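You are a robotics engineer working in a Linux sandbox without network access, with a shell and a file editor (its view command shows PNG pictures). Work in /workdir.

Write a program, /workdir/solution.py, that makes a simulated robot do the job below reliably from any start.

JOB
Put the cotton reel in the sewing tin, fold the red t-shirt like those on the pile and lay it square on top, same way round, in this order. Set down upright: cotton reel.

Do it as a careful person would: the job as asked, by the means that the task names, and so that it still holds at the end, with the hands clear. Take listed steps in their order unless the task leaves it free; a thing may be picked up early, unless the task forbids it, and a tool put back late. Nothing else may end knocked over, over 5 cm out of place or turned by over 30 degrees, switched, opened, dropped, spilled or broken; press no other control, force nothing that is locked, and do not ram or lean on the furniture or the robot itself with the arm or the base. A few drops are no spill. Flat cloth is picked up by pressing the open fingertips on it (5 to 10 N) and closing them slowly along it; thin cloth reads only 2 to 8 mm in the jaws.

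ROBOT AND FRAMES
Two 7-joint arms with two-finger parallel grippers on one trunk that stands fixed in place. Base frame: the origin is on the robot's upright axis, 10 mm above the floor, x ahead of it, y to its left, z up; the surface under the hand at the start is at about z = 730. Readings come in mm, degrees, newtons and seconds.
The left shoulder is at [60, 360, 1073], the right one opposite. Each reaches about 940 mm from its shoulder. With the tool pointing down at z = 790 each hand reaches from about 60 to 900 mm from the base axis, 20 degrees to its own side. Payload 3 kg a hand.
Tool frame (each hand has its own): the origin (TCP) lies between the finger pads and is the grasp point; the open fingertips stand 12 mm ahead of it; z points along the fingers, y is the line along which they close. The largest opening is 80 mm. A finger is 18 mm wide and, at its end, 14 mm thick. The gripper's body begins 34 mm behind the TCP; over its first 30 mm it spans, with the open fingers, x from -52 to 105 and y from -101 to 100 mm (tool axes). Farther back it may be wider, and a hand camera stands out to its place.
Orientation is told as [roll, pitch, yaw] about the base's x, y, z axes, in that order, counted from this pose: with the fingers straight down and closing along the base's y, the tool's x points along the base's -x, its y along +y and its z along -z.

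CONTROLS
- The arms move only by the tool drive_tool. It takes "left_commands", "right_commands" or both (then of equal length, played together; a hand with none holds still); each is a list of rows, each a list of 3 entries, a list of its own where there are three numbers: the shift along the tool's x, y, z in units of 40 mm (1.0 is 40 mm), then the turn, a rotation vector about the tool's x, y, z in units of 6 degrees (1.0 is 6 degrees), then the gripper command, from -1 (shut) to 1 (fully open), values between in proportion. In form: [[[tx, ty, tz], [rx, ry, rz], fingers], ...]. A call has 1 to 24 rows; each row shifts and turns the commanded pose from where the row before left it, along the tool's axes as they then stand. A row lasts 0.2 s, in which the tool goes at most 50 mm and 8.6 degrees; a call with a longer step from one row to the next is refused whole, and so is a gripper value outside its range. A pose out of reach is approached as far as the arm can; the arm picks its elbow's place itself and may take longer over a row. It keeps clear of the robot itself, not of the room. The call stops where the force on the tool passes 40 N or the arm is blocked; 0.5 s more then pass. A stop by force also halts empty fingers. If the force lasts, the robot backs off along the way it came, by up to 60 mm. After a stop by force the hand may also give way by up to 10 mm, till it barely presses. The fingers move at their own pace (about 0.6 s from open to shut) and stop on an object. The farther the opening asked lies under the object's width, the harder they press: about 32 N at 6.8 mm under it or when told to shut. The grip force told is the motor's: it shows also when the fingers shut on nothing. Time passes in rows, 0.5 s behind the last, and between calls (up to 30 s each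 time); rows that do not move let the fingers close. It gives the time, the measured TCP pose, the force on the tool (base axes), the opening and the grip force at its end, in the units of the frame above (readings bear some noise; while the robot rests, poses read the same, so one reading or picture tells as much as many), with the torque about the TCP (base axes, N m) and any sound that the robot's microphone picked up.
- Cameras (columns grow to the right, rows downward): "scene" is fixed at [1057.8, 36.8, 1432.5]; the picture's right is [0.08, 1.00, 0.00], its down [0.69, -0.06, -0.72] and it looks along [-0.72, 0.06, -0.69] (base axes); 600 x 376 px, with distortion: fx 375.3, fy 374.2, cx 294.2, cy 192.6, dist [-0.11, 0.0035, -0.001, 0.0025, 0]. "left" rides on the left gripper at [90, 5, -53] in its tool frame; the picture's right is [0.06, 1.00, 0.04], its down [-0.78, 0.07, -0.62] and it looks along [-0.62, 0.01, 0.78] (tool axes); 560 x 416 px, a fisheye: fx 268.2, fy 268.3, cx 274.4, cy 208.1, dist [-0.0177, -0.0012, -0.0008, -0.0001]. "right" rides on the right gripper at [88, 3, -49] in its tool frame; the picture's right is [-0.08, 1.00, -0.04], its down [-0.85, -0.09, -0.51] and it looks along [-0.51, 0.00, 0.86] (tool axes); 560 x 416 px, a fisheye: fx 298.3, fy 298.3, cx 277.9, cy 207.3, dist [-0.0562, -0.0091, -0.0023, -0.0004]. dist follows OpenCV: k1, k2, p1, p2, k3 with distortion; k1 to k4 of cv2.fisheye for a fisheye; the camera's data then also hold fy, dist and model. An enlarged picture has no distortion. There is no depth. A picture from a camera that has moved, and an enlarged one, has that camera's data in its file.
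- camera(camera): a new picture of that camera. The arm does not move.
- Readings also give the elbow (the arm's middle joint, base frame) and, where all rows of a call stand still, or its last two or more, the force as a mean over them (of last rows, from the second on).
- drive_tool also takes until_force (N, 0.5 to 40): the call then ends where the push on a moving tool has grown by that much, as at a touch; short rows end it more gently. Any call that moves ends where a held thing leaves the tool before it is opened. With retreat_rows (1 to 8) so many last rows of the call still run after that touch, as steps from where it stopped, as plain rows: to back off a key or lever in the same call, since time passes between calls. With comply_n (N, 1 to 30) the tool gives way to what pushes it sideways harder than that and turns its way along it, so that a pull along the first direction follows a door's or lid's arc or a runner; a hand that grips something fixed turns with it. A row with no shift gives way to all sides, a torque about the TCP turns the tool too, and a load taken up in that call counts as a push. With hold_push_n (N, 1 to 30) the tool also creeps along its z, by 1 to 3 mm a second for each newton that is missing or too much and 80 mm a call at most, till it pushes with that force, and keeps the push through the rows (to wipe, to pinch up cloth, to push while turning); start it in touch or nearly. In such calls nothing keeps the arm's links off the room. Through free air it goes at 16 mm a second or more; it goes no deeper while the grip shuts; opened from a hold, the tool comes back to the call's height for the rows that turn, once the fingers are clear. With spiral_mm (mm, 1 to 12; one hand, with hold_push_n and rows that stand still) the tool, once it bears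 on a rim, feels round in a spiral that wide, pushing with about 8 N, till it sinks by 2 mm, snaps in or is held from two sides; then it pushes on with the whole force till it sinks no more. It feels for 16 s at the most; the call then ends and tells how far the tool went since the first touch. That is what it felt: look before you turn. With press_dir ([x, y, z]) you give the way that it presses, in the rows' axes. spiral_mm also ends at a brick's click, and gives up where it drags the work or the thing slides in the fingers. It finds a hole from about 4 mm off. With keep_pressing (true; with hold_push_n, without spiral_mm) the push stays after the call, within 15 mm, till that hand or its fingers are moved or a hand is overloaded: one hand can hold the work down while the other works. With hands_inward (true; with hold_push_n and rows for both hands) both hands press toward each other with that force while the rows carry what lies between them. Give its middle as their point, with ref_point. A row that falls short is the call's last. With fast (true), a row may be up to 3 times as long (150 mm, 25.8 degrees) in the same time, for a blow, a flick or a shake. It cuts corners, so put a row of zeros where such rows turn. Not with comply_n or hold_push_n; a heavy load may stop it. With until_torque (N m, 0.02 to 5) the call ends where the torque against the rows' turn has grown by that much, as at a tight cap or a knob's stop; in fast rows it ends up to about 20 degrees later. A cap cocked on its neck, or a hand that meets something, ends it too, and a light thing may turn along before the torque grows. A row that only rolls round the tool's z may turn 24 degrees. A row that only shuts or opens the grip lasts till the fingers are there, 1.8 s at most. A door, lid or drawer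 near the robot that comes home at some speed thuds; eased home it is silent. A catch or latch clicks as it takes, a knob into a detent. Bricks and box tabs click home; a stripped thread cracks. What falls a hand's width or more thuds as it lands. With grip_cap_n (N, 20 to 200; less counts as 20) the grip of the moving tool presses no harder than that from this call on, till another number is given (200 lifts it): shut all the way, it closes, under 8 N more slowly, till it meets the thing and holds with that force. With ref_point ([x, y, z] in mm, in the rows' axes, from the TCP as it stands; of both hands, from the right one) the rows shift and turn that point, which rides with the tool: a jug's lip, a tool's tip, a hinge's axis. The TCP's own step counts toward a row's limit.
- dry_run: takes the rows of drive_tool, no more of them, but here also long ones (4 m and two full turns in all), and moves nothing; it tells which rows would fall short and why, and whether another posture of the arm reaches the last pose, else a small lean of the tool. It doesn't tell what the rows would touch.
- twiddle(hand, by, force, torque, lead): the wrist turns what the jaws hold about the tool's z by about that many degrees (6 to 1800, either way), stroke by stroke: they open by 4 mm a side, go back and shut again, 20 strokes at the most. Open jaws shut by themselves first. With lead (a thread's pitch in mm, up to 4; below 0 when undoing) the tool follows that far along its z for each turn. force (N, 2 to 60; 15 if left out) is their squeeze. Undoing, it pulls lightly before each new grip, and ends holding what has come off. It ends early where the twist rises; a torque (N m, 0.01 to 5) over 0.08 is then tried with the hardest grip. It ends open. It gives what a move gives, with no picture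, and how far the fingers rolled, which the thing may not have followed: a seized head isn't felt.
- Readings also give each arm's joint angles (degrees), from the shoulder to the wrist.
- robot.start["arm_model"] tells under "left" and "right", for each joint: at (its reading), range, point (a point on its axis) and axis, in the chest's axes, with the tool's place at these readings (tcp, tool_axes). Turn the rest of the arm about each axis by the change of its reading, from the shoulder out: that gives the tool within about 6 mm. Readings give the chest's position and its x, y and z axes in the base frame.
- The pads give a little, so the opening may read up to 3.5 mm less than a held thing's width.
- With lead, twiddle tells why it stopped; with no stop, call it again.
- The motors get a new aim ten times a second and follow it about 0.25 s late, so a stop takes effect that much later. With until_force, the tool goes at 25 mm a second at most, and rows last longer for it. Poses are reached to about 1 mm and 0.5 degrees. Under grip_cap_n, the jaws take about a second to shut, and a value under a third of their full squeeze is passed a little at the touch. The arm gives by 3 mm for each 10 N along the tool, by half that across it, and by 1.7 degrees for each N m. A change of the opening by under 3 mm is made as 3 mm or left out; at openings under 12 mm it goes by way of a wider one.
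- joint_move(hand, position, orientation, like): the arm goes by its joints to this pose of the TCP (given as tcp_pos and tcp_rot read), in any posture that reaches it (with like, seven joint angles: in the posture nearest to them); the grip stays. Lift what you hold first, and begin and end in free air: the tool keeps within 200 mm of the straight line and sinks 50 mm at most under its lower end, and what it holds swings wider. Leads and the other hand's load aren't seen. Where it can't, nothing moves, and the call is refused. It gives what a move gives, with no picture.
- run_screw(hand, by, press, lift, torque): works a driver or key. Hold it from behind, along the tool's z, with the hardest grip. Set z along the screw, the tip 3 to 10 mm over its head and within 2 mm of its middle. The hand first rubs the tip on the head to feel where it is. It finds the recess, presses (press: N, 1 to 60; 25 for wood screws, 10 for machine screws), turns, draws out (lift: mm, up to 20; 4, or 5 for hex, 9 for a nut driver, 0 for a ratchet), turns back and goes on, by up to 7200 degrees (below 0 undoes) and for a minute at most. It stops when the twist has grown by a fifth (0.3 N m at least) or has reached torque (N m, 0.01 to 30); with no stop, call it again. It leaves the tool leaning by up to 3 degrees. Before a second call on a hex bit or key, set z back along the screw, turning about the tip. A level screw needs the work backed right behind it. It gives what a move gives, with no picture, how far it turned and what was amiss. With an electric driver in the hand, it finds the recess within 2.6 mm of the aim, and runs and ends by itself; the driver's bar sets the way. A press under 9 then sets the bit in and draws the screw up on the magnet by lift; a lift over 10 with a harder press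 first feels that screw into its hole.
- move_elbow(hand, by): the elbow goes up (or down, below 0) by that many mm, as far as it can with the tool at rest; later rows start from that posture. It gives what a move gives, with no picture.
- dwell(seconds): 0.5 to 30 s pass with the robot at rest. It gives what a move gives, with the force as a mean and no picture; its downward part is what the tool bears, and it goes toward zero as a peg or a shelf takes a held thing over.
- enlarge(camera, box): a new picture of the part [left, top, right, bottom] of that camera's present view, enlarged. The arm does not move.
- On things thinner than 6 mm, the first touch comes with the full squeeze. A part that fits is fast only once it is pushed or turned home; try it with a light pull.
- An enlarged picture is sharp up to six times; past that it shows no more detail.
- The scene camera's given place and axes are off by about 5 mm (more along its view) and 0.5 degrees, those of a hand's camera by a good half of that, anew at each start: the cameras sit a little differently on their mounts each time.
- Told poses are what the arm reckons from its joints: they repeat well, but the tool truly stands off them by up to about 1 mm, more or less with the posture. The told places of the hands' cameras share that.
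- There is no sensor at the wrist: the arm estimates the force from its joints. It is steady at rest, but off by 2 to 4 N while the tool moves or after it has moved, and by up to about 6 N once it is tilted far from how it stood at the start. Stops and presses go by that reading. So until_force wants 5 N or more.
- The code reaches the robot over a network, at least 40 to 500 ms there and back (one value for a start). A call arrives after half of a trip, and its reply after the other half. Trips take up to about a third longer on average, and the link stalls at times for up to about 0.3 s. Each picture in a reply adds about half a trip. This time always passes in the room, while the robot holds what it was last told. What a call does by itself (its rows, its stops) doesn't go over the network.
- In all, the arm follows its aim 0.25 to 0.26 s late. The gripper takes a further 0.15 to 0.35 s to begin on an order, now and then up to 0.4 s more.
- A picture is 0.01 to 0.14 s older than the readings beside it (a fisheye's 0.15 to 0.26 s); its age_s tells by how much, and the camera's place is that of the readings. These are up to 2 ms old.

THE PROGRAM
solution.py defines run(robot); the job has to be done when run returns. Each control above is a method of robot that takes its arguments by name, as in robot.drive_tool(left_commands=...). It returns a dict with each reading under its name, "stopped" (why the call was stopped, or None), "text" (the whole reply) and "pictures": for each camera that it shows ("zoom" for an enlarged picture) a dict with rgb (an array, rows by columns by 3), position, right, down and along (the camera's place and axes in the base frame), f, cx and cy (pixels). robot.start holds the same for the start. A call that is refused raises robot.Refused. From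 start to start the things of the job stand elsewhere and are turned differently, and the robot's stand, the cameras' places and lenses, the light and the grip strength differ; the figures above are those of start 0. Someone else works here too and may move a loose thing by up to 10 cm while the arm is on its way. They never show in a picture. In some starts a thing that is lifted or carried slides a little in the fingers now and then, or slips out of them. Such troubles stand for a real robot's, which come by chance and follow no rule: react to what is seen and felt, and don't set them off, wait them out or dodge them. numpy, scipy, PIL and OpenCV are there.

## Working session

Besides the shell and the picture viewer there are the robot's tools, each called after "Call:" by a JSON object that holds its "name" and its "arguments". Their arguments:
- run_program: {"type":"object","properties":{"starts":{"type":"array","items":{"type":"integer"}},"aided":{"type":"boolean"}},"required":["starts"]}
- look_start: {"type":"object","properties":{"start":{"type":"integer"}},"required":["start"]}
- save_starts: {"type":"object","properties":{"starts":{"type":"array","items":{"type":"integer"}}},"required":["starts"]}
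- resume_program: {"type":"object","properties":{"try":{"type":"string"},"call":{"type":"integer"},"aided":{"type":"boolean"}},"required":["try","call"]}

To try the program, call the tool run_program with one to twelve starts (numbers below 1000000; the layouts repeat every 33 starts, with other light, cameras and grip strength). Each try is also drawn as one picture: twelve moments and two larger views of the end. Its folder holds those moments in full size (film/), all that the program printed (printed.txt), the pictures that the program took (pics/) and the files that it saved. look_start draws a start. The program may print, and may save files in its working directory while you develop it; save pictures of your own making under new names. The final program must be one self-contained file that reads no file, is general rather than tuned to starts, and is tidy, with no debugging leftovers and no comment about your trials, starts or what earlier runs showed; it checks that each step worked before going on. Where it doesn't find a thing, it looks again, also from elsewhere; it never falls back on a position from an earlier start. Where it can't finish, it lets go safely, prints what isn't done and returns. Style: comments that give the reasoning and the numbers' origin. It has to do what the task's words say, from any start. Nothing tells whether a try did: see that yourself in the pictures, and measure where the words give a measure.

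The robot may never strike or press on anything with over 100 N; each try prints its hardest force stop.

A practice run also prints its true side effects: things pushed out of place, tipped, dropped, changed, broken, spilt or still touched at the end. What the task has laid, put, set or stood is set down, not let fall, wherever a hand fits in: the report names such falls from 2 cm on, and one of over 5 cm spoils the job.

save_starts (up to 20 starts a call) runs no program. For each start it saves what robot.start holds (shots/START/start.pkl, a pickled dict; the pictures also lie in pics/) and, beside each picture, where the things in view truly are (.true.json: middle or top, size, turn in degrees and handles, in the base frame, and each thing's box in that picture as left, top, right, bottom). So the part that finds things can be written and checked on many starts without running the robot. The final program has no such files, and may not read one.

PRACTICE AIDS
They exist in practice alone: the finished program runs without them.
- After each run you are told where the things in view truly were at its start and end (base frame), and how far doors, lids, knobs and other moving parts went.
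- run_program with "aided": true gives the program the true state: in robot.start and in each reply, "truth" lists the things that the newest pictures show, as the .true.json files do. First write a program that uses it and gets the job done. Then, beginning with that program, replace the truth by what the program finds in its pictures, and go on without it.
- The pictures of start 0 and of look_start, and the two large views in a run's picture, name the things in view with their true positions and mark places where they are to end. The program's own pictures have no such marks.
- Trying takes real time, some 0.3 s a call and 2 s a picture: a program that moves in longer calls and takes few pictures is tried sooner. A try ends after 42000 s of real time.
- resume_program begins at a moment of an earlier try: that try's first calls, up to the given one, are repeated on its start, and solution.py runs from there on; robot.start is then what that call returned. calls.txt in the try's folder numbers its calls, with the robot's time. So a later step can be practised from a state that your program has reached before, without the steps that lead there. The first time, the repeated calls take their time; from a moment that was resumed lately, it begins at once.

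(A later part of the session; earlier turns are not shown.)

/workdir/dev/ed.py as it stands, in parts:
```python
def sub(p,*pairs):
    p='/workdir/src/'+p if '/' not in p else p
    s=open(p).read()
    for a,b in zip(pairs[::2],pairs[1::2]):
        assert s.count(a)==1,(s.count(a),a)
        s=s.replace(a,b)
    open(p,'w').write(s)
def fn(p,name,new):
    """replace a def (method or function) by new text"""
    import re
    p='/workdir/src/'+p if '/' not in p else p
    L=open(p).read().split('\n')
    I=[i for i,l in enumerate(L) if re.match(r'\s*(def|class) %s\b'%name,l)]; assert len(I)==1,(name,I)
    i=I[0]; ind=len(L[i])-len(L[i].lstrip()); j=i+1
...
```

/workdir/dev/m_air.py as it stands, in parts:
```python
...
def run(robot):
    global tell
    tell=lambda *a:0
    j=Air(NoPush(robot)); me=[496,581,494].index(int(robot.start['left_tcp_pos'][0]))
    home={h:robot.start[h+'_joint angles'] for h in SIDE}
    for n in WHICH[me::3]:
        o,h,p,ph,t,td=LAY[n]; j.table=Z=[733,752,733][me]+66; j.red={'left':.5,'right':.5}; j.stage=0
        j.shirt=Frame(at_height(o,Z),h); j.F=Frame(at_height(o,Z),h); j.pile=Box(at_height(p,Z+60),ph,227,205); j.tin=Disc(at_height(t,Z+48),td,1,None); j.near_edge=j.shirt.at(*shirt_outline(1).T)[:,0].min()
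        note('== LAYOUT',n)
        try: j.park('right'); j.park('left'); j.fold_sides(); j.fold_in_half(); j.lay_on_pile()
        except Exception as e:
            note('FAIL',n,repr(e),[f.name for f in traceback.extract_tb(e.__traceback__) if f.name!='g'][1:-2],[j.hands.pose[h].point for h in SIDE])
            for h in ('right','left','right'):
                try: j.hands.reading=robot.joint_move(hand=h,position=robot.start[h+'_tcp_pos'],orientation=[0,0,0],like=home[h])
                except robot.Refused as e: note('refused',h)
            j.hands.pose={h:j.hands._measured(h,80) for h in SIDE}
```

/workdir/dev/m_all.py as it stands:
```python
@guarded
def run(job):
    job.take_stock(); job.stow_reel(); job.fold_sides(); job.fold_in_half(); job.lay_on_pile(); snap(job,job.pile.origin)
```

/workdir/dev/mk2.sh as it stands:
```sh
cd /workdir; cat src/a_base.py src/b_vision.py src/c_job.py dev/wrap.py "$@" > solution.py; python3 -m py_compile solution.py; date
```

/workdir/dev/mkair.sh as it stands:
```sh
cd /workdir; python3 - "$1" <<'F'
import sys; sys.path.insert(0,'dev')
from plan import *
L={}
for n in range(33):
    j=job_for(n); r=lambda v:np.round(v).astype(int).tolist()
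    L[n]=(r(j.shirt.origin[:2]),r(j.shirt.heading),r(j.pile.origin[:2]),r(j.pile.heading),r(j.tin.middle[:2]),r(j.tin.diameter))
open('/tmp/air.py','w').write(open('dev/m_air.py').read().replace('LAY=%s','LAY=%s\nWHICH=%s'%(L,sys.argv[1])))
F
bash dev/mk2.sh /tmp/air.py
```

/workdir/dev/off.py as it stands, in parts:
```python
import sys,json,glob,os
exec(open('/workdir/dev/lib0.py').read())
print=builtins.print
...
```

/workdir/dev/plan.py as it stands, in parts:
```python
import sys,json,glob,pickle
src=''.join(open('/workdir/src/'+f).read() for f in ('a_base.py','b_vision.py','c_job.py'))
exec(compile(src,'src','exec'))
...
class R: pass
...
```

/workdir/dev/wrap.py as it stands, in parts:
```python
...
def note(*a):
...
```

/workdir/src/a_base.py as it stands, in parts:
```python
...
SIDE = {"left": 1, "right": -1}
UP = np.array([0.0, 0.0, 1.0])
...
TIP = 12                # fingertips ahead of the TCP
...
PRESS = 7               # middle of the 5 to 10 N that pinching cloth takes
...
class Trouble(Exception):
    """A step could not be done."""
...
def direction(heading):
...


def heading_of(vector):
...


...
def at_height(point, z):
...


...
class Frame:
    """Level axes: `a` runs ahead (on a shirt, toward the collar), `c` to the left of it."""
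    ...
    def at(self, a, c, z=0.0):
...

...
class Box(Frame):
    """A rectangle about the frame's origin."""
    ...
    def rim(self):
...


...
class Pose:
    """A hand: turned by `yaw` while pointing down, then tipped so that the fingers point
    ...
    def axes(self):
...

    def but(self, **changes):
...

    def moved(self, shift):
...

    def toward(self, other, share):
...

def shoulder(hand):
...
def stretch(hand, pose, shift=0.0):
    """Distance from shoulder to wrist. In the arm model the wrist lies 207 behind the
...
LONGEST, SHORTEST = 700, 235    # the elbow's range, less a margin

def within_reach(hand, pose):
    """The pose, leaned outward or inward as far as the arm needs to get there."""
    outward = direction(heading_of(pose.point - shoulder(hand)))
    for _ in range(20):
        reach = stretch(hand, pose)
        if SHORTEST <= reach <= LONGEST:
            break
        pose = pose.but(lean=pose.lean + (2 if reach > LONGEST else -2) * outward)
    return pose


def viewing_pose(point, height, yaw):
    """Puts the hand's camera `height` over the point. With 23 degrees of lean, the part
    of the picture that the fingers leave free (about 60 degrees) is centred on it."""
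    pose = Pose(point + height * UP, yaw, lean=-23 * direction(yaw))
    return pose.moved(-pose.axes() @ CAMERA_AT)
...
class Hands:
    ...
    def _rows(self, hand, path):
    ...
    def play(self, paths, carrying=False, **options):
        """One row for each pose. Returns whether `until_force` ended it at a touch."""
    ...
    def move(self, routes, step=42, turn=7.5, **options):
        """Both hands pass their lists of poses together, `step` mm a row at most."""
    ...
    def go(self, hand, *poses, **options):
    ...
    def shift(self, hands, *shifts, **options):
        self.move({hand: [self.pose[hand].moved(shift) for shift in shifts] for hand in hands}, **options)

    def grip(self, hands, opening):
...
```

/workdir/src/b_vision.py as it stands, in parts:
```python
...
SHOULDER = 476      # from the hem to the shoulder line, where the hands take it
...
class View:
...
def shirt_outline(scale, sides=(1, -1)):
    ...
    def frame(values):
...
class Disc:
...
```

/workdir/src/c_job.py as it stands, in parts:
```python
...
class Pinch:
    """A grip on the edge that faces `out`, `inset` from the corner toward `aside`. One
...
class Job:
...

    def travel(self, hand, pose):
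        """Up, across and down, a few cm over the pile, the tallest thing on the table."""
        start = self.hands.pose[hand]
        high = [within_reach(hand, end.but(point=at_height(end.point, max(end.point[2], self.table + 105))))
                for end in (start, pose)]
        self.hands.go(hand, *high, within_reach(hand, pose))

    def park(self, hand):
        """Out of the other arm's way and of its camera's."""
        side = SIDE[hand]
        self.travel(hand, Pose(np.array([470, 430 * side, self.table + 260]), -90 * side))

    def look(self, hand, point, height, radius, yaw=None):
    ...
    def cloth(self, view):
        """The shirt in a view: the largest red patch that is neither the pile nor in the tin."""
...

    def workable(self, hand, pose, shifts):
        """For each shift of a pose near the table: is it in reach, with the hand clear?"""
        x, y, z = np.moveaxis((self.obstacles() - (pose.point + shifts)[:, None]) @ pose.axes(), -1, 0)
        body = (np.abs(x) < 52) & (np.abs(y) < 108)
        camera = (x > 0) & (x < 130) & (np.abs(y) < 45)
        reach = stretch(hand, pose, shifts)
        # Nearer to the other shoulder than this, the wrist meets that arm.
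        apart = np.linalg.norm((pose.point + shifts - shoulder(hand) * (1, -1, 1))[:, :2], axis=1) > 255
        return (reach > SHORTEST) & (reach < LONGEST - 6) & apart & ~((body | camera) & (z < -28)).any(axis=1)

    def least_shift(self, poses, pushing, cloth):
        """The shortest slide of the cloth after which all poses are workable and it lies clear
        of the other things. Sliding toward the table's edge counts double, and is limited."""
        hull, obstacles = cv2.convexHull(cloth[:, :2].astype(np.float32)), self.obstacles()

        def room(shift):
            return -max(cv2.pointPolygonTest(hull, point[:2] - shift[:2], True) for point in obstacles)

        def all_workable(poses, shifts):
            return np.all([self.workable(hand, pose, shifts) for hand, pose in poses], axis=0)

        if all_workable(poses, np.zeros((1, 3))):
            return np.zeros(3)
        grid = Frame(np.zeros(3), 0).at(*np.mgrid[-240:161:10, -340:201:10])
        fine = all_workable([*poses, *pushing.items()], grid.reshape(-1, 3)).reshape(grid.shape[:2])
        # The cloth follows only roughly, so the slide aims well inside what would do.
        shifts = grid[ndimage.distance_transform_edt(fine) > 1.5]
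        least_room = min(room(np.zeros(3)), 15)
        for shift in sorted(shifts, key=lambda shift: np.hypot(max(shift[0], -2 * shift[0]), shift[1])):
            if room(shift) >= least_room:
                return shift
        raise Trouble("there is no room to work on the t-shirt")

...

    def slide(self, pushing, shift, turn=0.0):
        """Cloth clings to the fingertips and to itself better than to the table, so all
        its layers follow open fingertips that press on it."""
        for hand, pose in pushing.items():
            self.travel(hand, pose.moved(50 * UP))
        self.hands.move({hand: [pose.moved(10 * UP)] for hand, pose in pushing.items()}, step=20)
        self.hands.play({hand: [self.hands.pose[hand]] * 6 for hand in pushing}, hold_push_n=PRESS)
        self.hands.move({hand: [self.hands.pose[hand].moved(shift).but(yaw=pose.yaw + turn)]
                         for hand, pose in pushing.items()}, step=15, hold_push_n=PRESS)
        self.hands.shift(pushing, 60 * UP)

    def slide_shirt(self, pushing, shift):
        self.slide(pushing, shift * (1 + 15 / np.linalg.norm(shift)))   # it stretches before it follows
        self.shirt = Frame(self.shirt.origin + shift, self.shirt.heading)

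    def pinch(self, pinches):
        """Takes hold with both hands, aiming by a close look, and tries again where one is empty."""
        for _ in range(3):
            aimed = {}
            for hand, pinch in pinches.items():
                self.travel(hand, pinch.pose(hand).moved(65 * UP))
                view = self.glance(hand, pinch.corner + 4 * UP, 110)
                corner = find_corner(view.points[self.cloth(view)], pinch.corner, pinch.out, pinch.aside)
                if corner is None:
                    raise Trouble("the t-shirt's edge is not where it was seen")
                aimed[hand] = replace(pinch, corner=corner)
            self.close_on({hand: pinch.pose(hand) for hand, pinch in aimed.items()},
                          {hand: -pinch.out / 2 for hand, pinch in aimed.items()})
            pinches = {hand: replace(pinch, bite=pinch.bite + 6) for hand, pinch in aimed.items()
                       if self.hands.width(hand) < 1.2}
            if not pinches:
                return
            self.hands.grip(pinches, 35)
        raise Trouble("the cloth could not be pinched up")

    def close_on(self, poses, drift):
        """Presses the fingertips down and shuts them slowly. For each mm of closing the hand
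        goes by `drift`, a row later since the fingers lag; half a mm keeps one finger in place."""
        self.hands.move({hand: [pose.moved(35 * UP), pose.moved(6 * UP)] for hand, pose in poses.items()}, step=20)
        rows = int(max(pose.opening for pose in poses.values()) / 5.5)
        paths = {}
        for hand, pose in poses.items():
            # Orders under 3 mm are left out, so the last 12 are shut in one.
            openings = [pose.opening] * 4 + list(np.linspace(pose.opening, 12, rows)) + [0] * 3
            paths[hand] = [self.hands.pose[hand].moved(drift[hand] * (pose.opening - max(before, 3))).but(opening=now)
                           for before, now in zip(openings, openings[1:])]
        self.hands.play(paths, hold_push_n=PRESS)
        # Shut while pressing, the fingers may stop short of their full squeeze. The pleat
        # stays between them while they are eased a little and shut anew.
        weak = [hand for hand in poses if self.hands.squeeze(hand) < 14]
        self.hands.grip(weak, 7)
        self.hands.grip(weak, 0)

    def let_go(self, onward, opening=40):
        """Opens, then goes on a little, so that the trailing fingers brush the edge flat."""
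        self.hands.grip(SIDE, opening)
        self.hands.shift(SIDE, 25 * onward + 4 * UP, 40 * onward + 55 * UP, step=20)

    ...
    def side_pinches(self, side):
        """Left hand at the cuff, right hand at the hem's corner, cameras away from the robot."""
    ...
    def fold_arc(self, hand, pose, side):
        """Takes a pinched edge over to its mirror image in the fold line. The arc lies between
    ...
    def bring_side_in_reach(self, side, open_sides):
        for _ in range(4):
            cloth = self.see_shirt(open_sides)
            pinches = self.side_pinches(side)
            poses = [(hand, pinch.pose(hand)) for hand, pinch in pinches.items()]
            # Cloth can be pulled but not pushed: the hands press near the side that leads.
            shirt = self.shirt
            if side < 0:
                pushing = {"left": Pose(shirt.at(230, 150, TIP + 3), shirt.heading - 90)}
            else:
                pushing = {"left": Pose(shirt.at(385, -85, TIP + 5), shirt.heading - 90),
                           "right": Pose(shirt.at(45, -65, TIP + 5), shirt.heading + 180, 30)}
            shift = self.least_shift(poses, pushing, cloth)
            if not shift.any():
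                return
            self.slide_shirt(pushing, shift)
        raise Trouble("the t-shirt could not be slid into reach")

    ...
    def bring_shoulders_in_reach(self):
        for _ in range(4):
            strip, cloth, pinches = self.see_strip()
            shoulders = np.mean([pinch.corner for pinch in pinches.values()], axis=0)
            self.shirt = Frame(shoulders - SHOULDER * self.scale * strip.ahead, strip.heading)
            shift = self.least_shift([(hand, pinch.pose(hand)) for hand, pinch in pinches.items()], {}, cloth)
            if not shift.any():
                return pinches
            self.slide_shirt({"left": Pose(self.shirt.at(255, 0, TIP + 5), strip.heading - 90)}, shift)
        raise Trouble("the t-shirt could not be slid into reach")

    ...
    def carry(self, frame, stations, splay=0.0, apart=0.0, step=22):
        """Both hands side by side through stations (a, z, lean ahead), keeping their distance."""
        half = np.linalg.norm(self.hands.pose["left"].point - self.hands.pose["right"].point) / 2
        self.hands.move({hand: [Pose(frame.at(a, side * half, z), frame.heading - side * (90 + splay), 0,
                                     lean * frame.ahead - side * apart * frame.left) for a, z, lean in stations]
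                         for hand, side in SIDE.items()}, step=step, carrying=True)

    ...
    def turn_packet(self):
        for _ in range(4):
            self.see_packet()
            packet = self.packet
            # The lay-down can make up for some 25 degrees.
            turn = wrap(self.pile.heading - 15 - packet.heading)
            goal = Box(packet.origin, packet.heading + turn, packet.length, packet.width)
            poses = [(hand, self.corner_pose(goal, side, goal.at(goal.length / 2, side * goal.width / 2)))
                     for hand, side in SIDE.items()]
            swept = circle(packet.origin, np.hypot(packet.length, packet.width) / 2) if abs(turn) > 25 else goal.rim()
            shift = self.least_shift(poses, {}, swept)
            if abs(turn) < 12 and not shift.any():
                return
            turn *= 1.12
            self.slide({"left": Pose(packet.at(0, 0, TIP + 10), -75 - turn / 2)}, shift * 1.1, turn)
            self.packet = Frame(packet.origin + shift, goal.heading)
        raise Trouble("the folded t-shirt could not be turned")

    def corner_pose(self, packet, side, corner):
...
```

```bash
cd /workdir; cat runs/023_start*/log.txt | grep "FAIL\|^  #\|refused\|LAYOUT\|slide" | sed 's/#[0-9-]* t[0-9]* slide//; s/(1 is at the shoulder)//' | tr '\n' ' ' | sed 's/== LAYOUT/\n/g; s/  */ /g' | cut -c1-520
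```

```text
 0 [27. 53. 0.] 0.0 #17 right n: row 3 (row 3: the arm is stretched; short by 18.0 mm and 0.0 degrees) [63.5, 77.1, -0.2, 26.7, -11.5, 96.3, -117.3] FAIL 0 Trouble('a pose was out of reach') ['fold_sides', 'fold_side', 'fold_side', 'let_go', 'shift'] [array([762., 364., 849.]), array([426., 275., 832.])] 
 3 [ 0. 35. 0.] 0.0 #34 right n: row 4 (row 4: joint 3 at its end ; short by 18.0 mm and 0.0 degrees) [-105.5, -80.8, 135.4, 27.2, 36.2, 80.4, -113.2] FAIL 3 Trouble('a pose was out of reach') ['fold_sides', 'fold_side', 'fold_side', 'let_go', 'shift'] [array([790., 368., 865.]), array([446., 342., 848.])] 
 6 #44 right n: row 3 (row 3: the arm is stretched; short by 9.0 mm and 0.0 degrees) [66.2, 77.4, 7.0, 25.0, -17.1, 98.8, -114.2] FAIL 6 Trouble('a pose was out of reach') ['fold_sides', 'fold_side', 'fold_side', 'let_go', 'shift'] [array([701., 402., 848.]), array([370., 300., 840.])] 
 9 [ 41. -41. 0.] 0.0 #66 right n: row 21 (row 21: the arm would meet the other arm; short by 41.0 mm and 5.0 degrees) [42.6, 50.0, 39.4, 79.1, -48.4, 62.7, -93.8] FAIL 9 Trouble('a pose was out of reach') ['fold_sides', 'fold_side', 'fold_side', 'pinch', 'travel', 'go'] [array([644., 522., 879.]), array([339., 328., 909.])] 
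 12 [-24. 84. 0.] 0.0 [-80. -91. 0.] 0.0 [0. 0. 0.] 168.0 #122 right n: row 24 (row 24: joint 2, 4 at its end ; short by 11.0 mm and 0.0 degrees) [3.3, -98.7, -37.4, 173.8, -29.4, 86.3, -109.6] #123 right n: row 1 (row 1: joint 2, 4 at its end ; short by 28.0 mm and 0.0 degrees) [4.2, -98.6, -37.8, 173.6, -30.0, 86.8, -108.8] FAIL 12 Trouble('a pose was out of reach') ['lay_on_pile', 'carry', 'carry'] [array([ 282., -277., 1044.]), array([ 244., -454., 1073.])] refused right 
 15 [ 0. 35. 0.] 0.0 [ -46. -104. 0.] 0.0 #166 left h : row 4 (row 4: joint 5, 6 at its end ; short by 37.0 mm and 3.0 degrees) [-63.8, -23.1, 101.4, 138.9, -162.9, -32.9, 111.2] FAIL 15 Trouble('a pose was out of reach') ['lay_on_pile', 'turn_packet', 'see_packet', 'survey', 'look', 'travel', 'go'] [array([327., 161., 904.]), array([ 470., -430., 1060.])] 
 18 [ 0. 45. 0.] 0.0 #183 right n: row 2 (row 2: the arm is stretched; short by 7.0 mm and 0.0 degrees) [60.5, 85.0, 64.5, 27.0, -68.7, 108.1, -99.0] FAIL 18 Trouble('a pose was out of reach') ['fold_sides', 'fold_side', 'fold_side', 'let_go', 'shift'] [array([601., 430., 834.]), array([274., 323., 831.])] refused right 
 21 [ -0. -85. 0.] 0.0 [-71. -71. 0.] 0.0 #227 left h : row 4 (row 4: joint 5, 6 at its end ; short by 37.0 mm and 3.0 degrees) [-65.9, -22.0, 100.9, 139.8, -163.8, -32.8, 110.1] FAIL 21 Trouble('a pose was out of reach') ['lay_on_pile', 'turn_packet', 'see_packet', 'survey', 'look', 'travel', 'go'] [array([332., 178., 904.]), array([ 469., -430., 1060.])] 
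 24 [ 74. -25. 0.] 0.0 #249 right n: row 21 (row 21: the arm would meet the other arm; short by 19.0 mm and 2.0 degrees) [46.3, 54.6, 39.0, 70.9, -49.7, 65.7, -98.0] FAIL 24 Trouble('a pose was out of reach') ['fold_sides', 'fold_side', 'fold_side', 'pinch', 'travel', 'go'] [array([639., 529., 881.]), array([338., 353., 907.])] 
 27 [ 14. -55. 0.] 0.0 #271 right n: row 21 (row 21: the arm would meet the other arm; short by 21.0 mm and 3.0 degrees) [41.4, 56.5, 45.9, 71.4, -50.9, 67.8, -102.4] FAIL 27 Trouble('a pose was out of reach') ['fold_sides', 'fold_side', 'fold_side', 'pinch', 'travel', 'go'] [array([627., 546., 879.]), array([336., 347., 910.])] 
 30 [ 0. 55. 0.] 0.0 [ -11. -135. 0.] 0.0 [-95. -24. 0.] 0.0 #322 left h : row 4 (row 4: joint 6 at its end ; short by 2.0 mm and 4.0 degrees) [-67.0, -20.7, 91.6, 145.6, -159.5, -32.8, 96.1] FAIL 30 Trouble('a pose was out of reach') ['lay_on_pile', 'turn_packet', 'see_packet', 'survey', 'look', 'travel', 'go'] [array([325., 233., 900.]), array([ 469., -431., 1059.])] 
 1 [ 14. -55. 0.] 0.0 #22 right n: row 21 (row 21: the arm would meet the other arm; short by 10.0 mm and 1.0 degrees) [44.4, 56.2, 43.7, 66.6, -45.9, 72.7, -94.4] FAIL 1 Trouble('a pose was out of reach') ['fold_sides', 'fold_side', 'fold_side', 'pinch', 'travel', 'go'] [array([658., 464., 898.]), array([334., 348., 926.])] 
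 4 [ 0. 55. 0.] 0.0 [ 73. -37. 0.] 0.0 [-151. -140. 0.] 0.0 #71 left h : row 5 (row 5: the arm would meet the robot's body; short by 11.0 mm and 0.0 degrees) [70.9, -28.1, -36.0, 173.7, -75.2, 35.7, 23.8] [ 0. 44. 0.] 182.6 
 7 #98 right n: row 11 (row 11: the arm would meet the other arm; short by 30.0 mm and 5.0 degrees) [141.7, 21.9, -107.4, 142.4, 31.4, 47.4, -139.3] FAIL 7 Trouble('a pose was out of reach') ['fold_sides', 'fold_side', 'fold_side', 'pinch', 'travel', 'go'] [array([752., -72., 899.]), array([ 439., -100., 968.])] refused right 
 10 [24. 84. 0.] 0.0 #111 right n: row 12 (row 12: the arm would meet the other arm; short by 32.0 mm and 4.0 degrees) [32.6, 3.6, 7.0, 131.7, 1.3, 43.2, -109.0] FAIL 10 Trouble('a pose was out of reach') ['fold_sides', 'fold_side', 'fold_side', 'pinch', 'travel', 'go'] [array([771., -15., 898.]), array([462., -24., 964.])] refused right 
 13 #121 right n: row 5 (row 5: the arm would meet the other arm; short by 6.0 mm and 0.0 degrees) [45.5, 74.9, 70.6, 54.2, -70.7, 108.5, -100.0] #122 right n: row 1 (row 1: the arm would meet the other arm; short by 20.0 mm and 0.0 degrees) [45.6, 74.4, 70.7, 54.0, -70.5, 108.9, -100.1] FAIL 13 Trouble('a pose was out of reach') ['fold_sides', 'fold_side', 'fold_side', 'bring_side_in_reach', 'see_shirt', 'survey', 'park', 'travel', 'go'] [array([577., 473., 902.]), array([277., 304., 903.])] 
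 16 #132 right n: row 4 (row 4: the arm is stretched; short by 18.0 mm and 0.0 degrees) [59.4, 87.3, 85.4, 25.5, -91.7, 110.4, -104.4] FAIL 16 Trouble('a pose was out of reach') ['fold_sides', 'fold_side', 'fold_side', 'let_go', 'shift'] [array([616., 469., 886.]), array([295., 338., 869.])] 
 19 [17. 33. 0.] 0.0 #145 right n: row 15 (row 15: the arm would meet the other arm; short by 25.0 mm and 4.0 degrees) [35.9, 17.3, 11.1, 116.8, -2.4, 44.0, -120.3] FAIL 19 Trouble('a pose was out of reach') ['fold_sides', 'fold_side', 'fold_side', 'pinch', 'travel', 'go'] [array([804., 50., 898.]), array([471., 79., 942.])] 
 22 [ 0. 85. 0.] 0.0 #166 right n: row 20 (row 20: the arm would meet the other arm; short by 21.0 mm and 2.0 degrees) [40.8, 47.4, 41.8, 80.3, -47.2, 67.2, -81.8] FAIL 22 Trouble('a pose was out of reach') ['fold_sides', 'fold_side', 'fold_side', 'pinch', 'travel', 'go'] [array([657., 464., 896.]), array([336., 314., 934.])] 
 25 [ -99. -122. 0.] 0.0 [ 0. 22. 0.] 178.1 
 28 #229 right n: row 5 (row 5: joint 1 at its end ; short by 15.0 mm and 2.0 degrees) [163.5, -82.8, -91.3, 118.9, -82.9, 89.5, -73.3] FAIL 28 Trouble('a pose was out of reach') ['fold_sides', 'fold_side', 'fold_side'] [array([696., 49., 941.]), array([364., 92., 875.])] 
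 31 [ 0. 45. 0.] 0.0 [ 38. -63. 0.] 0.0 #258 right n: row 21 (row 21: the arm would meet the other arm; short by 19.0 mm and 2.0 degrees) [44.3, 54.5, 42.9, 70.2, -49.5, 69.2, -97.0] FAIL 31 Trouble('a pose was out of reach') ['fold_sides', 'fold_side', 'fold_side', 'pinch', 'travel', 'go'] [array([640., 516., 897.]), array([333., 350., 925.])] 
 2 [ 55. -14. 0.] 0.0 [-139. -182. 0.] 0.0 [-11. 66. 0.] 181.5 
 5 #71 right n: row 4 (row 4: joint 1 at its end ; short by 4.0 mm and 1.0 degrees) [163.8, -89.0, -91.0, 110.1, -89.5, 93.1, -93.7] FAIL 5 Trouble('a pose was out of reach') ['fold_sides', 'fold_side', 'fold_side'] [array([774., 100., 904.]), array([438., 92., 856.])] 
 8 [-15. -44. 0.] 0.0 #93 right n: row 21 (row 21: the arm would meet the other arm; short by 20.0 mm and 2.0 degrees) [42.0, 56.8, 46.3, 71.1, -55.3, 71.8, -83.5] FAIL 8 Trouble('a pose was out of reach') ['fold_sides', 'fold_side', 'fold_side', 'pinch', 'travel', 'go'] [array([671., 437., 878.]), array([341., 339., 908.])] 
 11 [ 0. 45. 0.] 0.0 [-24. -95. 0.] 0.0 [-74. -25. 0.] 0.0 [ 0. 22. 0.] 183.6 #157 right n: row 21 (row 21: joint 2, 4 at its end ; short by 22.0 mm and 0.0 degrees) [48.2, -98.9, -33.3, 173.8, -38.5, 85.5, -69.7] FAIL 11 Trouble('a pose was out of reach') ['lay_on_pile', 'carry', 'carry'] [array([ 304., -141., 1065.]), array([ 281., -320., 1084.])] refused right 
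 14 #163 right n: row 16 (row 16: the arm would meet the other arm; short by 8.0 mm and 1.0 degrees) [45.1, 22.5, 1.2, 114.4, 2.7, 41.4, -141.4] FAIL 14 Trouble('a pose was out of reach') ['fold_sides', 'fold_side', 'fold_side', 'pinch', 'travel', 'go'] [array([825., 58., 879.]), array([481., 87., 905.])] 
 17 [ 0. 45. 0.] 0.0 [ -23. -115. 0.] 0.0 [-85. 0. 0.] 0.0 [11. 22. 0.] 180.3 #227 right n: row 20 (row 20: joint 2, 4 at its end ; short by 11.0 mm and 0.0 degrees) [58.3, -98.9, -36.7, 173.8, -46.5, 86.9, -56.5] FAIL 17 Trouble('a pose was out of reach') ['lay_on_pile', 'carry', 'carry'] [array([ 326., -122., 1064.]), array([ 291., -300., 1075.])] refused right 
 20 [ 35. 104. 0.] 0.0 #244 right n: row 4 (row 4: the arm is stretched; short by 10.0 mm and 0.0 degrees) [73.1, 74.3, -1.0, 28.0, -10.3, 98.1, -117.3] FAIL 20 Trouble('a pose was out of reach') ['fold_sides', 'fold_side', 'fold_side', 'let_go', 'shift'] [array([633., 464., 868.]), array([317., 325., 857.])] 
 23 [-13. 65. 0.] 0.0 [-17. -33. 0.] 0.0 [ -57. -113. 0.] 0.0 [ 0. 22. 0.] 181.5 
 26 [ 0. 35. 0.] 0.0 #327 right n: row 15 (row 15: the arm would meet the other arm; short by 27.0 mm and 4.0 degrees) [164.1, -60.1, -101.3, 112.8, -65.7, 66.9, -75.8] FAIL 26 Trouble('a pose was out of reach') ['fold_sides', 'fold_side', 'fold_side', 'pinch', 'travel', 'go'] [array([748., -7., 879.]), array([435., 109., 912.])] 
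 29 [-24. 84. 0.] 0.0 [ 0. 35. 0.] 0.0 #351 right n: row 3 (row 3: the arm is stretched; short by 10.0 mm and 0.0 degrees) [64.3, 75.3, -0.2, 28.3, -7.3, 98.2, -107.3] FAIL 29 Trouble('a pose was out of reach') ['fold_sides', 'fold_side', 'fold_side', 'let_go', 'shift'] [array([745., 312., 849.]), array([401., 280., 840.])] 
 32 [ 0. 95. 0.] 0.0 [ -0. -65. 0.] 0.0 [ -57. -103. 0.] 0.0 #402 left h : row 4 (row 4: joint 5, 6, 7 at its end ; short by 40.0 mm and 2.0 degrees) [-63.4, -24.4, 102.8, 138.9, -163.7, -32.9, 116.9] FAIL 32 Trouble('a pose was out of reach') ['lay_on_pile', 'turn_packet', 'see_packet', 'survey', 'look', 'travel', 'go'] [array([323., 160., 901.]), array([ 469., -430., 1061.])] 
```

```bash
cd /workdir && python3 - <<'E'
import sys; sys.path.insert(0,'/workdir/dev')
from ed import *
C='c_job.py'; A='a_base.py'
fn(A,'within_reach','''
def within_reach(hand, pose):
    """The pose, leaned outward or inward as far as the arm needs to get there. The wrist
    is kept bent: once straight, it may flip over and run into its stops."""
    outward = direction(heading_of(pose.point - shoulder(hand)))
    for _ in range(30):
        reach = stretch(hand, pose)
        if reach > LONGEST:
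            pose = pose.but(lean=pose.lean + 1.5 * outward)
        elif reach < SHORTEST or wrist_bend(hand, pose) - pose.lean @ outward < 8:
            pose = pose.but(lean=pose.lean - 1.5 * outward)
        else:
            break
    return pose
''')
sub(A,'''def within_reach''','''def wrist_bend(hand, pose):
    """Angle between the forearm and the plumb line, elbow up. In the arm model the elbow is
    327 from the shoulder and 393 from the wrist, and 12 degrees off the forearm's axis."""
    reach = stretch(hand, pose)
    rise = (pose.point - 207 * pose.axes()[:, 2] - shoulder(hand))[2]
    at_wrist = np.arccos((393 ** 2 + reach ** 2 - 327 ** 2) / (2 * 393 * reach))
    return 78 + np.degrees(np.arcsin(np.clip(rise / reach, -1, 1)) - at_wrist)


def within_reach''',
'''        self.move({hand: [self.pose[hand].moved(shift) for shift in shifts] for hand in hands}, **options)
''','''        self.move({hand: [within_reach(hand, self.pose[hand].moved(shift)) for shift in shifts] for hand in hands},
                  **options)

    def untwist(self, hand):
        """The elbow drifts sideways as the hand goes to and fro; this brings it back up."""
        joints = self.reading[hand + "_joint angles"]
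        if max(abs(joints[2]), abs(joints[4])) > 30:
            heading = heading_of(self.pose[hand].point - shoulder(hand)) * -SIDE[hand]
            self.reading = self.robot.joint_move(
                hand=hand, position=self.reading[hand + "_tcp_pos"], orientation=self.reading[hand + "_tcp_rot"],
                like=[heading, 20, 0, 125, 0, 35, heading + self.pose[hand].yaw * SIDE[hand]])
''')
sub(C,'Pose(np.array([470, 430 * side, self.table + 260]), -90 * side))','Pose(np.array([600, 470 * side, self.table + 150]), -90 * side))\n        self.hands.untwist(hand)')
fn(C,'travel','''
    def travel(self, hand, pose):
        """Up, across and down. To or from the table the way is low, to pass under the other
        arm, but a few cm over the pile, the tallest thing there."""
        ends = self.hands.pose[hand], pose
        level = max(self.table + 105, min(end.point[2] for end in ends))
        route = [end.but(point=at_height(end.point, level)) for end in ends]
        if level < self.table + 170:
            route = [way.but(lean=np.zeros(3)) for way in route]    # a leaning hand's camera hangs lower
        route = [route[0].toward(route[1], share) for share in np.linspace(0, 1, 4)] + [pose]
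        self.hands.go(hand, *[within_reach(hand, way) for way in route])
''')
sub(C,'def least_shift(self, poses, pushing, cloth):','def least_shift(self, poses, pushing, cloth, aim=0.0, back=240):',
 '''np.mgrid[-240:161:10, -340:201:10])''','''np.mgrid[-260:161:10, -380:201:10])''',
 '''        shifts = grid[ndimage.distance_transform_edt(fine) > 1.5]
''','''        shifts = grid[(ndimage.distance_transform_edt(fine) > 1.5) & (grid[..., 0] >= -back)]
        x, y, _ = (shifts - aim).T
''','''sorted(shifts, key=lambda shift: np.hypot(max(shift[0], -2 * shift[0]), shift[1])):''','''shifts[np.argsort(np.hypot(2 * x, y))]:''',
 '''            shift = self.least_shift(poses, pushing, cloth)
''','''            # The right hand will have to get to the shoulder later, so that is the way to go.
            aim = (side > 0) * min(0, 60 - shirt.at(SHOULDER, -90)[1]) * direction(90)
            shift = self.least_shift(poses, pushing, cloth, aim, pinches["right"].corner[0] - self.near_edge + 15)
''')
E
cat > dev/m_k3.py <<'E'
LAY=%s
@guarded
def run(j):
    H=j.hands; R=H.robot.r; j.table=Z=752; j.park('left'); j.park('right'); note(H.reading['left_joint angles'],H.reading['right_joint angles'])
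    for n in range(33):
        o,h,p,ph,t,td=LAY[n]
        j.shirt=Frame(at_height(o,Z),h); j.pile=Box(at_height(p,Z+60),ph,227,205); j.tin=Disc(at_height(t,Z+48),td,1,None); j.near_edge=j.shirt.at(*shirt_outline(1).T)[:,0].min()
        out=[]
        for side in (-1,1):
            O=shirt_outline(1); O[:,1]=np.maximum(O[:,1],-105 if side>0 else -999); j.see_shirt=lambda s:j.shirt.at(*O.T)
            def sl(pushing,shift): out.append(shift[:2]); j.shirt=Frame(j.shirt.origin+shift,h)
            j.slide_shirt=sl
            try: j.bring_side_in_reach(side,0)
            except Trouble as e: out.append('NOROOM')
            P={h:p.pose(h) for h,p in j.side_pinches(side).items()}; A={h:j.fold_arc(h,P[h],side)[1::2] for h in P}
            hv={h:within_reach(h,P[h].moved(65*UP)) for h in P}; up=lambda z:within_reach('right',P['right'].moved((z-15)*UP))
            L=[hv['left']]*7+[P['left']]+A['left']
            Rr=[H.pose['right']]+[up(80).moved(np.array([30,-150,0])),up(80),up(105),up(125),up(145),up(80),P['right']]+A['right']
            t=R.dry_run(left_commands=H._rows('left',L),right_commands=H._rows('right',Rr))['text']
            out+=[','.join(a+('a' if 'other arm' in b else 'j' if 'joint' in b else 'r') for a,b in re.findall(r'row (\d+): ([^;]*);',t)),'|']
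        note(n,*out)
E
sed -i 's#open(.dev/m_air.py.)#open(sys.argv[2])#; s#python3 - "$1"#python3 - "$1" "${2:-dev/m_air.py}"#' dev/mkair.sh; bash dev/mkair.sh 0 dev/m_k3.py
```

```text
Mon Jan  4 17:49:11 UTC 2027
```

Call:
{"name": "run_program", "arguments": {"starts": [0], "aided": true}}

```text
start 0: the program ran to its end; ended at 15 s after 68 calls; force stops 0; side effects: none; picture: runs/024_start0/film.png
truly, at the start (base frame, mm): cotton reel middle [302.0, 78.0, 756.0], turned 178.0 degrees; sewing tin top [670.0, -136.0, 735.0], turned -11.0 degrees; red t-shirt middle [649.0, 250.0, 733.0], its own corners (two of the hem, then the upper outer ends) [[392.0, 64.0, 732.0], [387.0, 428.0, 733.0], [772.0, 527.0, 733.0], [781.0, -22.0, 733.0]], the middle of its top edge [873.0, 254.0, 732.0], 100% lying open; sewing tin middle [670.0, -136.0, 757.0], turned -11.0 degrees; folded red t-shirt middle [434.0, -210.0, 782.0], turned -91.0 degrees; folded red t-shirt middle [432.0, -209.0, 761.0], turned -90.0 degrees; folded red t-shirt middle [437.0, -217.0, 741.0], turned -93.0 degrees
truly, at the end (base frame, mm): cotton reel middle [302.0, 78.0, 756.0], turned 178.0 degrees; sewing tin top [670.0, -136.0, 735.0], turned -11.0 degrees; red t-shirt middle [649.0, 250.0, 733.0], its own corners (two of the hem, then the upper outer ends) [[392.0, 64.0, 732.0], [387.0, 428.0, 733.0], [772.0, 527.0, 733.0], [781.0, -22.0, 733.0]], the middle of its top edge [873.0, 254.0, 732.0], 100% lying open; folded red t-shirt middle [434.0, -210.0, 782.0], turned -91.0 degrees; folded red t-shirt middle [432.0, -209.0, 761.0], turned -90.0 degrees; folded red t-shirt middle [437.0, -217.0, 741.0], turned -93.0 degrees; sewing tin middle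 [670.0, -136.0, 757.0], turned -11.0 degrees
```

```bash
cd /workdir && cat runs/024_start0/log.txt | tr -s ' ' | tr -d '.'
```

```text
[-143, 146, 28, 1270, -13, 386, -1004] [-208, 147, 92, 1270, -37, 383, -992]
0 [ 0 50] | [ -10 -150] |
1 | [ -0 -110] |
2 | [ -0 -150] |
3 [ 0 20] 6a | NOROOM 3r |
4 [ 0 40] | [ 30 -170] |
5 | [-10 -90] |
6 | [ -0 -160] |
7 | NOROOM 6a |
8 | [ -0 -60] |
9 | [ -0 -180] |
10 [ 0 80] 3a | NOROOM 3r |
11 [ 0 30] | [-20 -90] |
12 [-30 70] | |
13 | [ 100 -120] |
14 [-10 30] | NOROOM 3r |
15 [ 0 20] | |
16 | [ 60 -170] |
17 | [-30 -70] |
18 [ 0 30] | [ 70 -210] |
19 [ 0 20] 3a | NOROOM 3r |
20 [ 10 100] | [ 60 -220] |
21 | [ -0 -80] |
22 [-10 60] | 4a |
23 [-10 50] | [ -0 -30] |
24 | [ 40 -130] |
25 | |
26 [ 0 20] 3a | NOROOM 3r |
27 | [ -0 -170] |
28 | [ -0 -90] |
29 [-10 80] | [ -40 -130] |
30 [ 0 40] | [ -0 -130] |
31 [ 0 30] | [ 10 -160] |
32 [ 0 80] | [ -0 -60] |
real 256
```

```bash
cd /workdir && python3 - <<'E'
import sys; sys.path.insert(0,'/workdir/dev')
from ed import *
C='c_job.py'; A='a_base.py'
fn(C,'workable','''
    def clear(self, pose, shifts):
        """For each shift of a pose near the table: are the gripper's body and its camera clear?"""
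        x, y, z = np.moveaxis((self.obstacles() - (pose.point + shifts)[:, None]) @ pose.axes(), -1, 0)
        body = (np.abs(x) < 52) & (np.abs(y) < 108)
        camera = (x > 0) & (x < 130) & (np.abs(y) < 45)
        return ~((body | camera) & (z < -28)).any(axis=1)

    def workable(self, hand, pose, shifts):
        reach = stretch(hand, pose, shifts)
        # Nearer to the other shoulder than this, the wrist meets that arm.
        apart = np.linalg.norm((pose.point + shifts - shoulder(hand) * (1, -1, 1))[:, :2], axis=1) > 240
        return (reach > SHORTEST) & (reach < LONGEST - 6) & apart & self.clear(pose, shifts)
''')
fn(C,'least_shift','''
    def least_shift(self, poses, pushing, cloth, aim=0.0, back=260):
        """No slide if all poses are workable. Else the one nearest to `aim` that makes them so,
        keeps the cloth clear of the other things and goes at most `back` toward the table's edge."""
        hull, obstacles = cv2.convexHull(cloth[:, :2].astype(np.float32)), self.obstacles()

        def room(shift):
            return -max(cv2.pointPolygonTest(hull, point[:2] - shift[:2], True) for point in obstacles)

        if all(self.workable(hand, pose, np.zeros((1, 3))) for hand, pose in poses.items()):
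            return np.zeros(3)
        grid = Frame(np.zeros(3), 0).at(*np.mgrid[-260:161:10, -380:201:10])
        shifts = grid.reshape(-1, 3)
        fine = np.all([self.workable(hand, pose, shifts) for hand, pose in poses.items()]
                      + [self.clear(pose, shifts) for pose in pushing.values()], axis=0)
        # The cloth follows only roughly, so the slide aims well inside what would do.
        shifts = grid[(ndimage.distance_transform_edt(fine.reshape(grid.shape[:2])) > 1.5) & (grid[..., 0] >= -back)]
        x, y, _ = (shifts - aim).T
        least_room = min(room(np.zeros(3)), 20)
        for shift in shifts[np.argsort(np.hypot(2 * x, y))]:
            if room(shift) >= least_room:
                return shift
        raise Trouble("there is no room to work on the t-shirt")
''')
fn(C,'slide','''
    def slide(self, pushing, shift, turn=0.0):
        """Cloth clings to the fingertips and to itself better than to the table, so all
        its layers follow open fingertips that press on it."""
        pushing = {hand: within_reach(hand, within_reach(hand, pose.moved(shift)).moved(-shift))
                   for hand, pose in pushing.items()}
        for hand, pose in pushing.items():
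            self.travel(hand, pose.moved(45 * UP))
        self.hands.move({hand: [pose.moved(12 * UP)] for hand, pose in pushing.items()}, step=20)
        self.hands.play({hand: [self.hands.pose[hand]] * 6 for hand in pushing}, hold_push_n=PRESS)
        ends = {hand: self.hands.pose[hand].moved(shift) for hand in pushing}
        self.hands.move({hand: [end, end.but(yaw=end.yaw + turn)] for hand, end in ends.items()},
                        step=15, hold_push_n=PRESS)
        self.hands.shift(pushing, 55 * UP)
''')
sub(C,'''            poses = [(hand, pinch.pose(hand)) for hand, pinch in pinches.items()]
''','''            poses = {hand: pinch.pose(hand) for hand, pinch in pinches.items()}
''','self.least_shift([(hand, pinch.pose(hand)) for hand, pinch in pinches.items()], {}, cloth)','self.least_shift({hand: pinch.pose(hand) for hand, pinch in pinches.items()}, {}, cloth)',
'''            poses = [(hand, self.corner_pose(goal, side, goal.at(goal.length / 2, side * goal.width / 2)))
                     for hand, side in SIDE.items()]''','''            poses = {hand: self.corner_pose(goal, side, goal.at(goal.length / 2, side * goal.width / 2))
                     for hand, side in SIDE.items()}''',
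'Pose(shirt.at(385, -85, TIP + 5), shirt.heading - 90),','Pose(shirt.at(370, -55, TIP + 6), shirt.heading - 180, 30),',
'''            self.hands.move({hand: [Pose(frame.at(a, side * half, z), frame.heading - side * (90 + splay), 0,
                                     lean * frame.ahead - side * apart * frame.left) for a, z, lean in stations]
                         for hand, side in SIDE.items()}, step=step, carrying=True)'''[4:],'''        routes = {hand: [within_reach(hand, Pose(frame.at(a, side * half, z), frame.heading - side * (90 + splay), 0,
                                                 lean * frame.ahead - side * apart * frame.left))
                         for a, z, lean in stations] for hand, side in SIDE.items()}
        self.hands.move(routes, step=step, carrying=True)''')
sub('/workdir/dev/m_k3.py',"L=[hv['left']]*7+[P['left']]+A['left']","L=[hv['left']]*3+[P['left']]+A['left'][:2]+A['left'][:1]+[P['left']]+[hv['left']]*4",
 "up(80),up(105),up(125),up(145),up(80),P['right']]+A['right']","up(30),P['right']]+A['right'][:2]+A['right'][:1]+[P['right'],up(45),up(60),up(80),up(105)]",
 "        note(n,*out)","""        F=j.shirt; pp={k:Pinch(F.at(472,s*103),F.ahead,s*F.left,20,26,h-90*s).pose(k) for k,s in SIDE.items()}
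        try: out+=[j.least_shift(pp,{},Box(F.at(240,0),h,490,210).rim())[:2],F.origin[0]-j.near_edge]
        except Trouble: out+=['NOROOM']
        note(n,*out)""")
E
bash dev/mkair.sh 0 dev/m_k3.py
```

```text
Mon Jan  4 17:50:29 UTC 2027
```

Call:
{"name": "run_program", "arguments": {"starts": [0], "aided": true}}

```text
start 0: the program ran to its end; ended at 15 s after 68 calls; force stops 0; side effects: none; picture: runs/025_start0/film.png
truly, at the start (base frame, mm): cotton reel middle [302.0, 78.0, 756.0], turned 178.0 degrees; sewing tin top [670.0, -136.0, 735.0], turned -11.0 degrees; red t-shirt middle [649.0, 250.0, 733.0], its own corners (two of the hem, then the upper outer ends) [[392.0, 64.0, 732.0], [387.0, 428.0, 733.0], [772.0, 527.0, 733.0], [781.0, -22.0, 733.0]], the middle of its top edge [873.0, 254.0, 732.0], 100% lying open; sewing tin middle [670.0, -136.0, 757.0], turned -11.0 degrees; folded red t-shirt middle [434.0, -210.0, 782.0], turned -91.0 degrees; folded red t-shirt middle [432.0, -209.0, 761.0], turned -90.0 degrees; folded red t-shirt middle [437.0, -217.0, 741.0], turned -93.0 degrees
truly, at the end (base frame, mm): cotton reel middle [302.0, 78.0, 756.0], turned 178.0 degrees; sewing tin top [670.0, -136.0, 735.0], turned -11.0 degrees; red t-shirt middle [649.0, 250.0, 733.0], its own corners (two of the hem, then the upper outer ends) [[392.0, 64.0, 732.0], [387.0, 428.0, 733.0], [772.0, 527.0, 733.0], [781.0, -22.0, 733.0]], the middle of its top edge [873.0, 254.0, 732.0], 100% lying open; folded red t-shirt middle [434.0, -210.0, 782.0], turned -91.0 degrees; folded red t-shirt middle [432.0, -209.0, 761.0], turned -90.0 degrees; folded red t-shirt middle [437.0, -217.0, 741.0], turned -93.0 degrees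; sewing tin middle [670.0, -136.0, 757.0], turned -11.0 degrees
```

```bash
cd /workdir && cat runs/025_start0/log.txt | tr -s ' ' | sed 's/\.\([] ]\)/\1/g'
```

```text
[-14.3, 14.6, 2.8, 126.9, -1.3, 38.6, -100.4] [-20.8, 14.7, 9.2, 127.1, -3.7, 38.2, -99.2]
0 [ 0 50] | [ -0 -160] | [-170 30] 3.2
1 | [ -0 -110] | [-50 -70] 15.8
2 | [ -0 -150] | [-80 -30] 46.8
3 [ 0 20] | NOROOM 3r | [-150 -140] 31.4
4 [ 0 40] | [ 20 -170] | [-90 0] 57.6
5 | [ -0 -140] | [-160 -40] 25.2
6 | [ -0 -160] | [-130 -10] 9.5
7 | [-10 -90] | [-110 -40] 5.8
8 | [ -0 -60] | [-50 -80] 0.0
9 | [ -0 -180] | [-110 0] 40.7
10 [ 0 80] 11a | [ -20 -210] | [-140 100] 14.5
11 [ 0 30] | [ -0 -90] | [-80 -10] 22.1
12 [-30 70] | | [-60 -70] -20.5
13 | [ 90 -120] | [-210 -50] 139.9
14 [-10 30] | [ -0 -180] | [-190 -60] 12.1
15 [ 0 20] | | [-40 -80] 12.6
16 | [ 50 -170] | [-190 10] 75.2
17 | [ -0 -80] | [-80 -10] 25.2
18 [ 0 30] | [ 50 -200] | [-120 50] 62.6
19 [ 0 20] 11a | NOROOM 3r | [-220 -130] 6.3
20 [ 10 100] | [ 50 -210] | [-190 50] 91.4
21 | [ -0 -80] | [-60 -50] 9.5
22 [-10 60] | 12a | [ -40 -100] -3.7
23 [-10 50] | [ -0 -30] | [-60 -90] -6.8
24 | [ 20 -140] | [-110 -20] 63.8
25 | | [ -80 -130] 12.6
26 [ 0 20] 11a | [ -70 -180] | [-100 80] -35.5
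27 | [ -0 -170] | [-150 -50] 55.9
28 | [ -0 -90] | [-50 -80] 15.8
29 [-10 80] | [ -20 -140] | [-100 40] -4.8
30 [ 0 40] | [ -0 -130] | [-80 -20] 6.3
31 [ 0 30] | [ -10 -170] | [-110 0] 27.6
32 [ 0 80] | [ -0 -60] | [-60 -60] 3.2
real 20.3
```

```bash
cd /workdir && python3 - <<'E'
import sys; sys.path.insert(0,'/workdir/dev')
from ed import *
C='c_job.py'; A='a_base.py'
sub(C,'shirt.at(370, -55, TIP + 6)','shirt.at(370, -30, TIP + 6)','shirt.at(45, -65, TIP + 5)','shirt.at(45, -5, TIP + 4)',
'pinch.pose(hand).moved(65 * UP)','pinch.pose(hand).moved(45 * UP)',
'''        route = [end.but(point=at_height(end.point, level)) for end in ends]
''','''        route = [end.but(point=at_height(end.point, level) + max(0, level - end.point[2]) * direction(90 * SIDE[hand]))
                 for end in ends]
''','[pose.moved(35 * UP), pose.moved(6 * UP)]','[pose.moved(30 * UP), pose.moved(5 * UP)]','[pose.opening] * 4 +','[pose.opening] * 5 +',
'40 * onward + 55 * UP','40 * onward + 40 * UP')
E
bash dev/mk2.sh dev/m_all.py
```

```text
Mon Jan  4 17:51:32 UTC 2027
```

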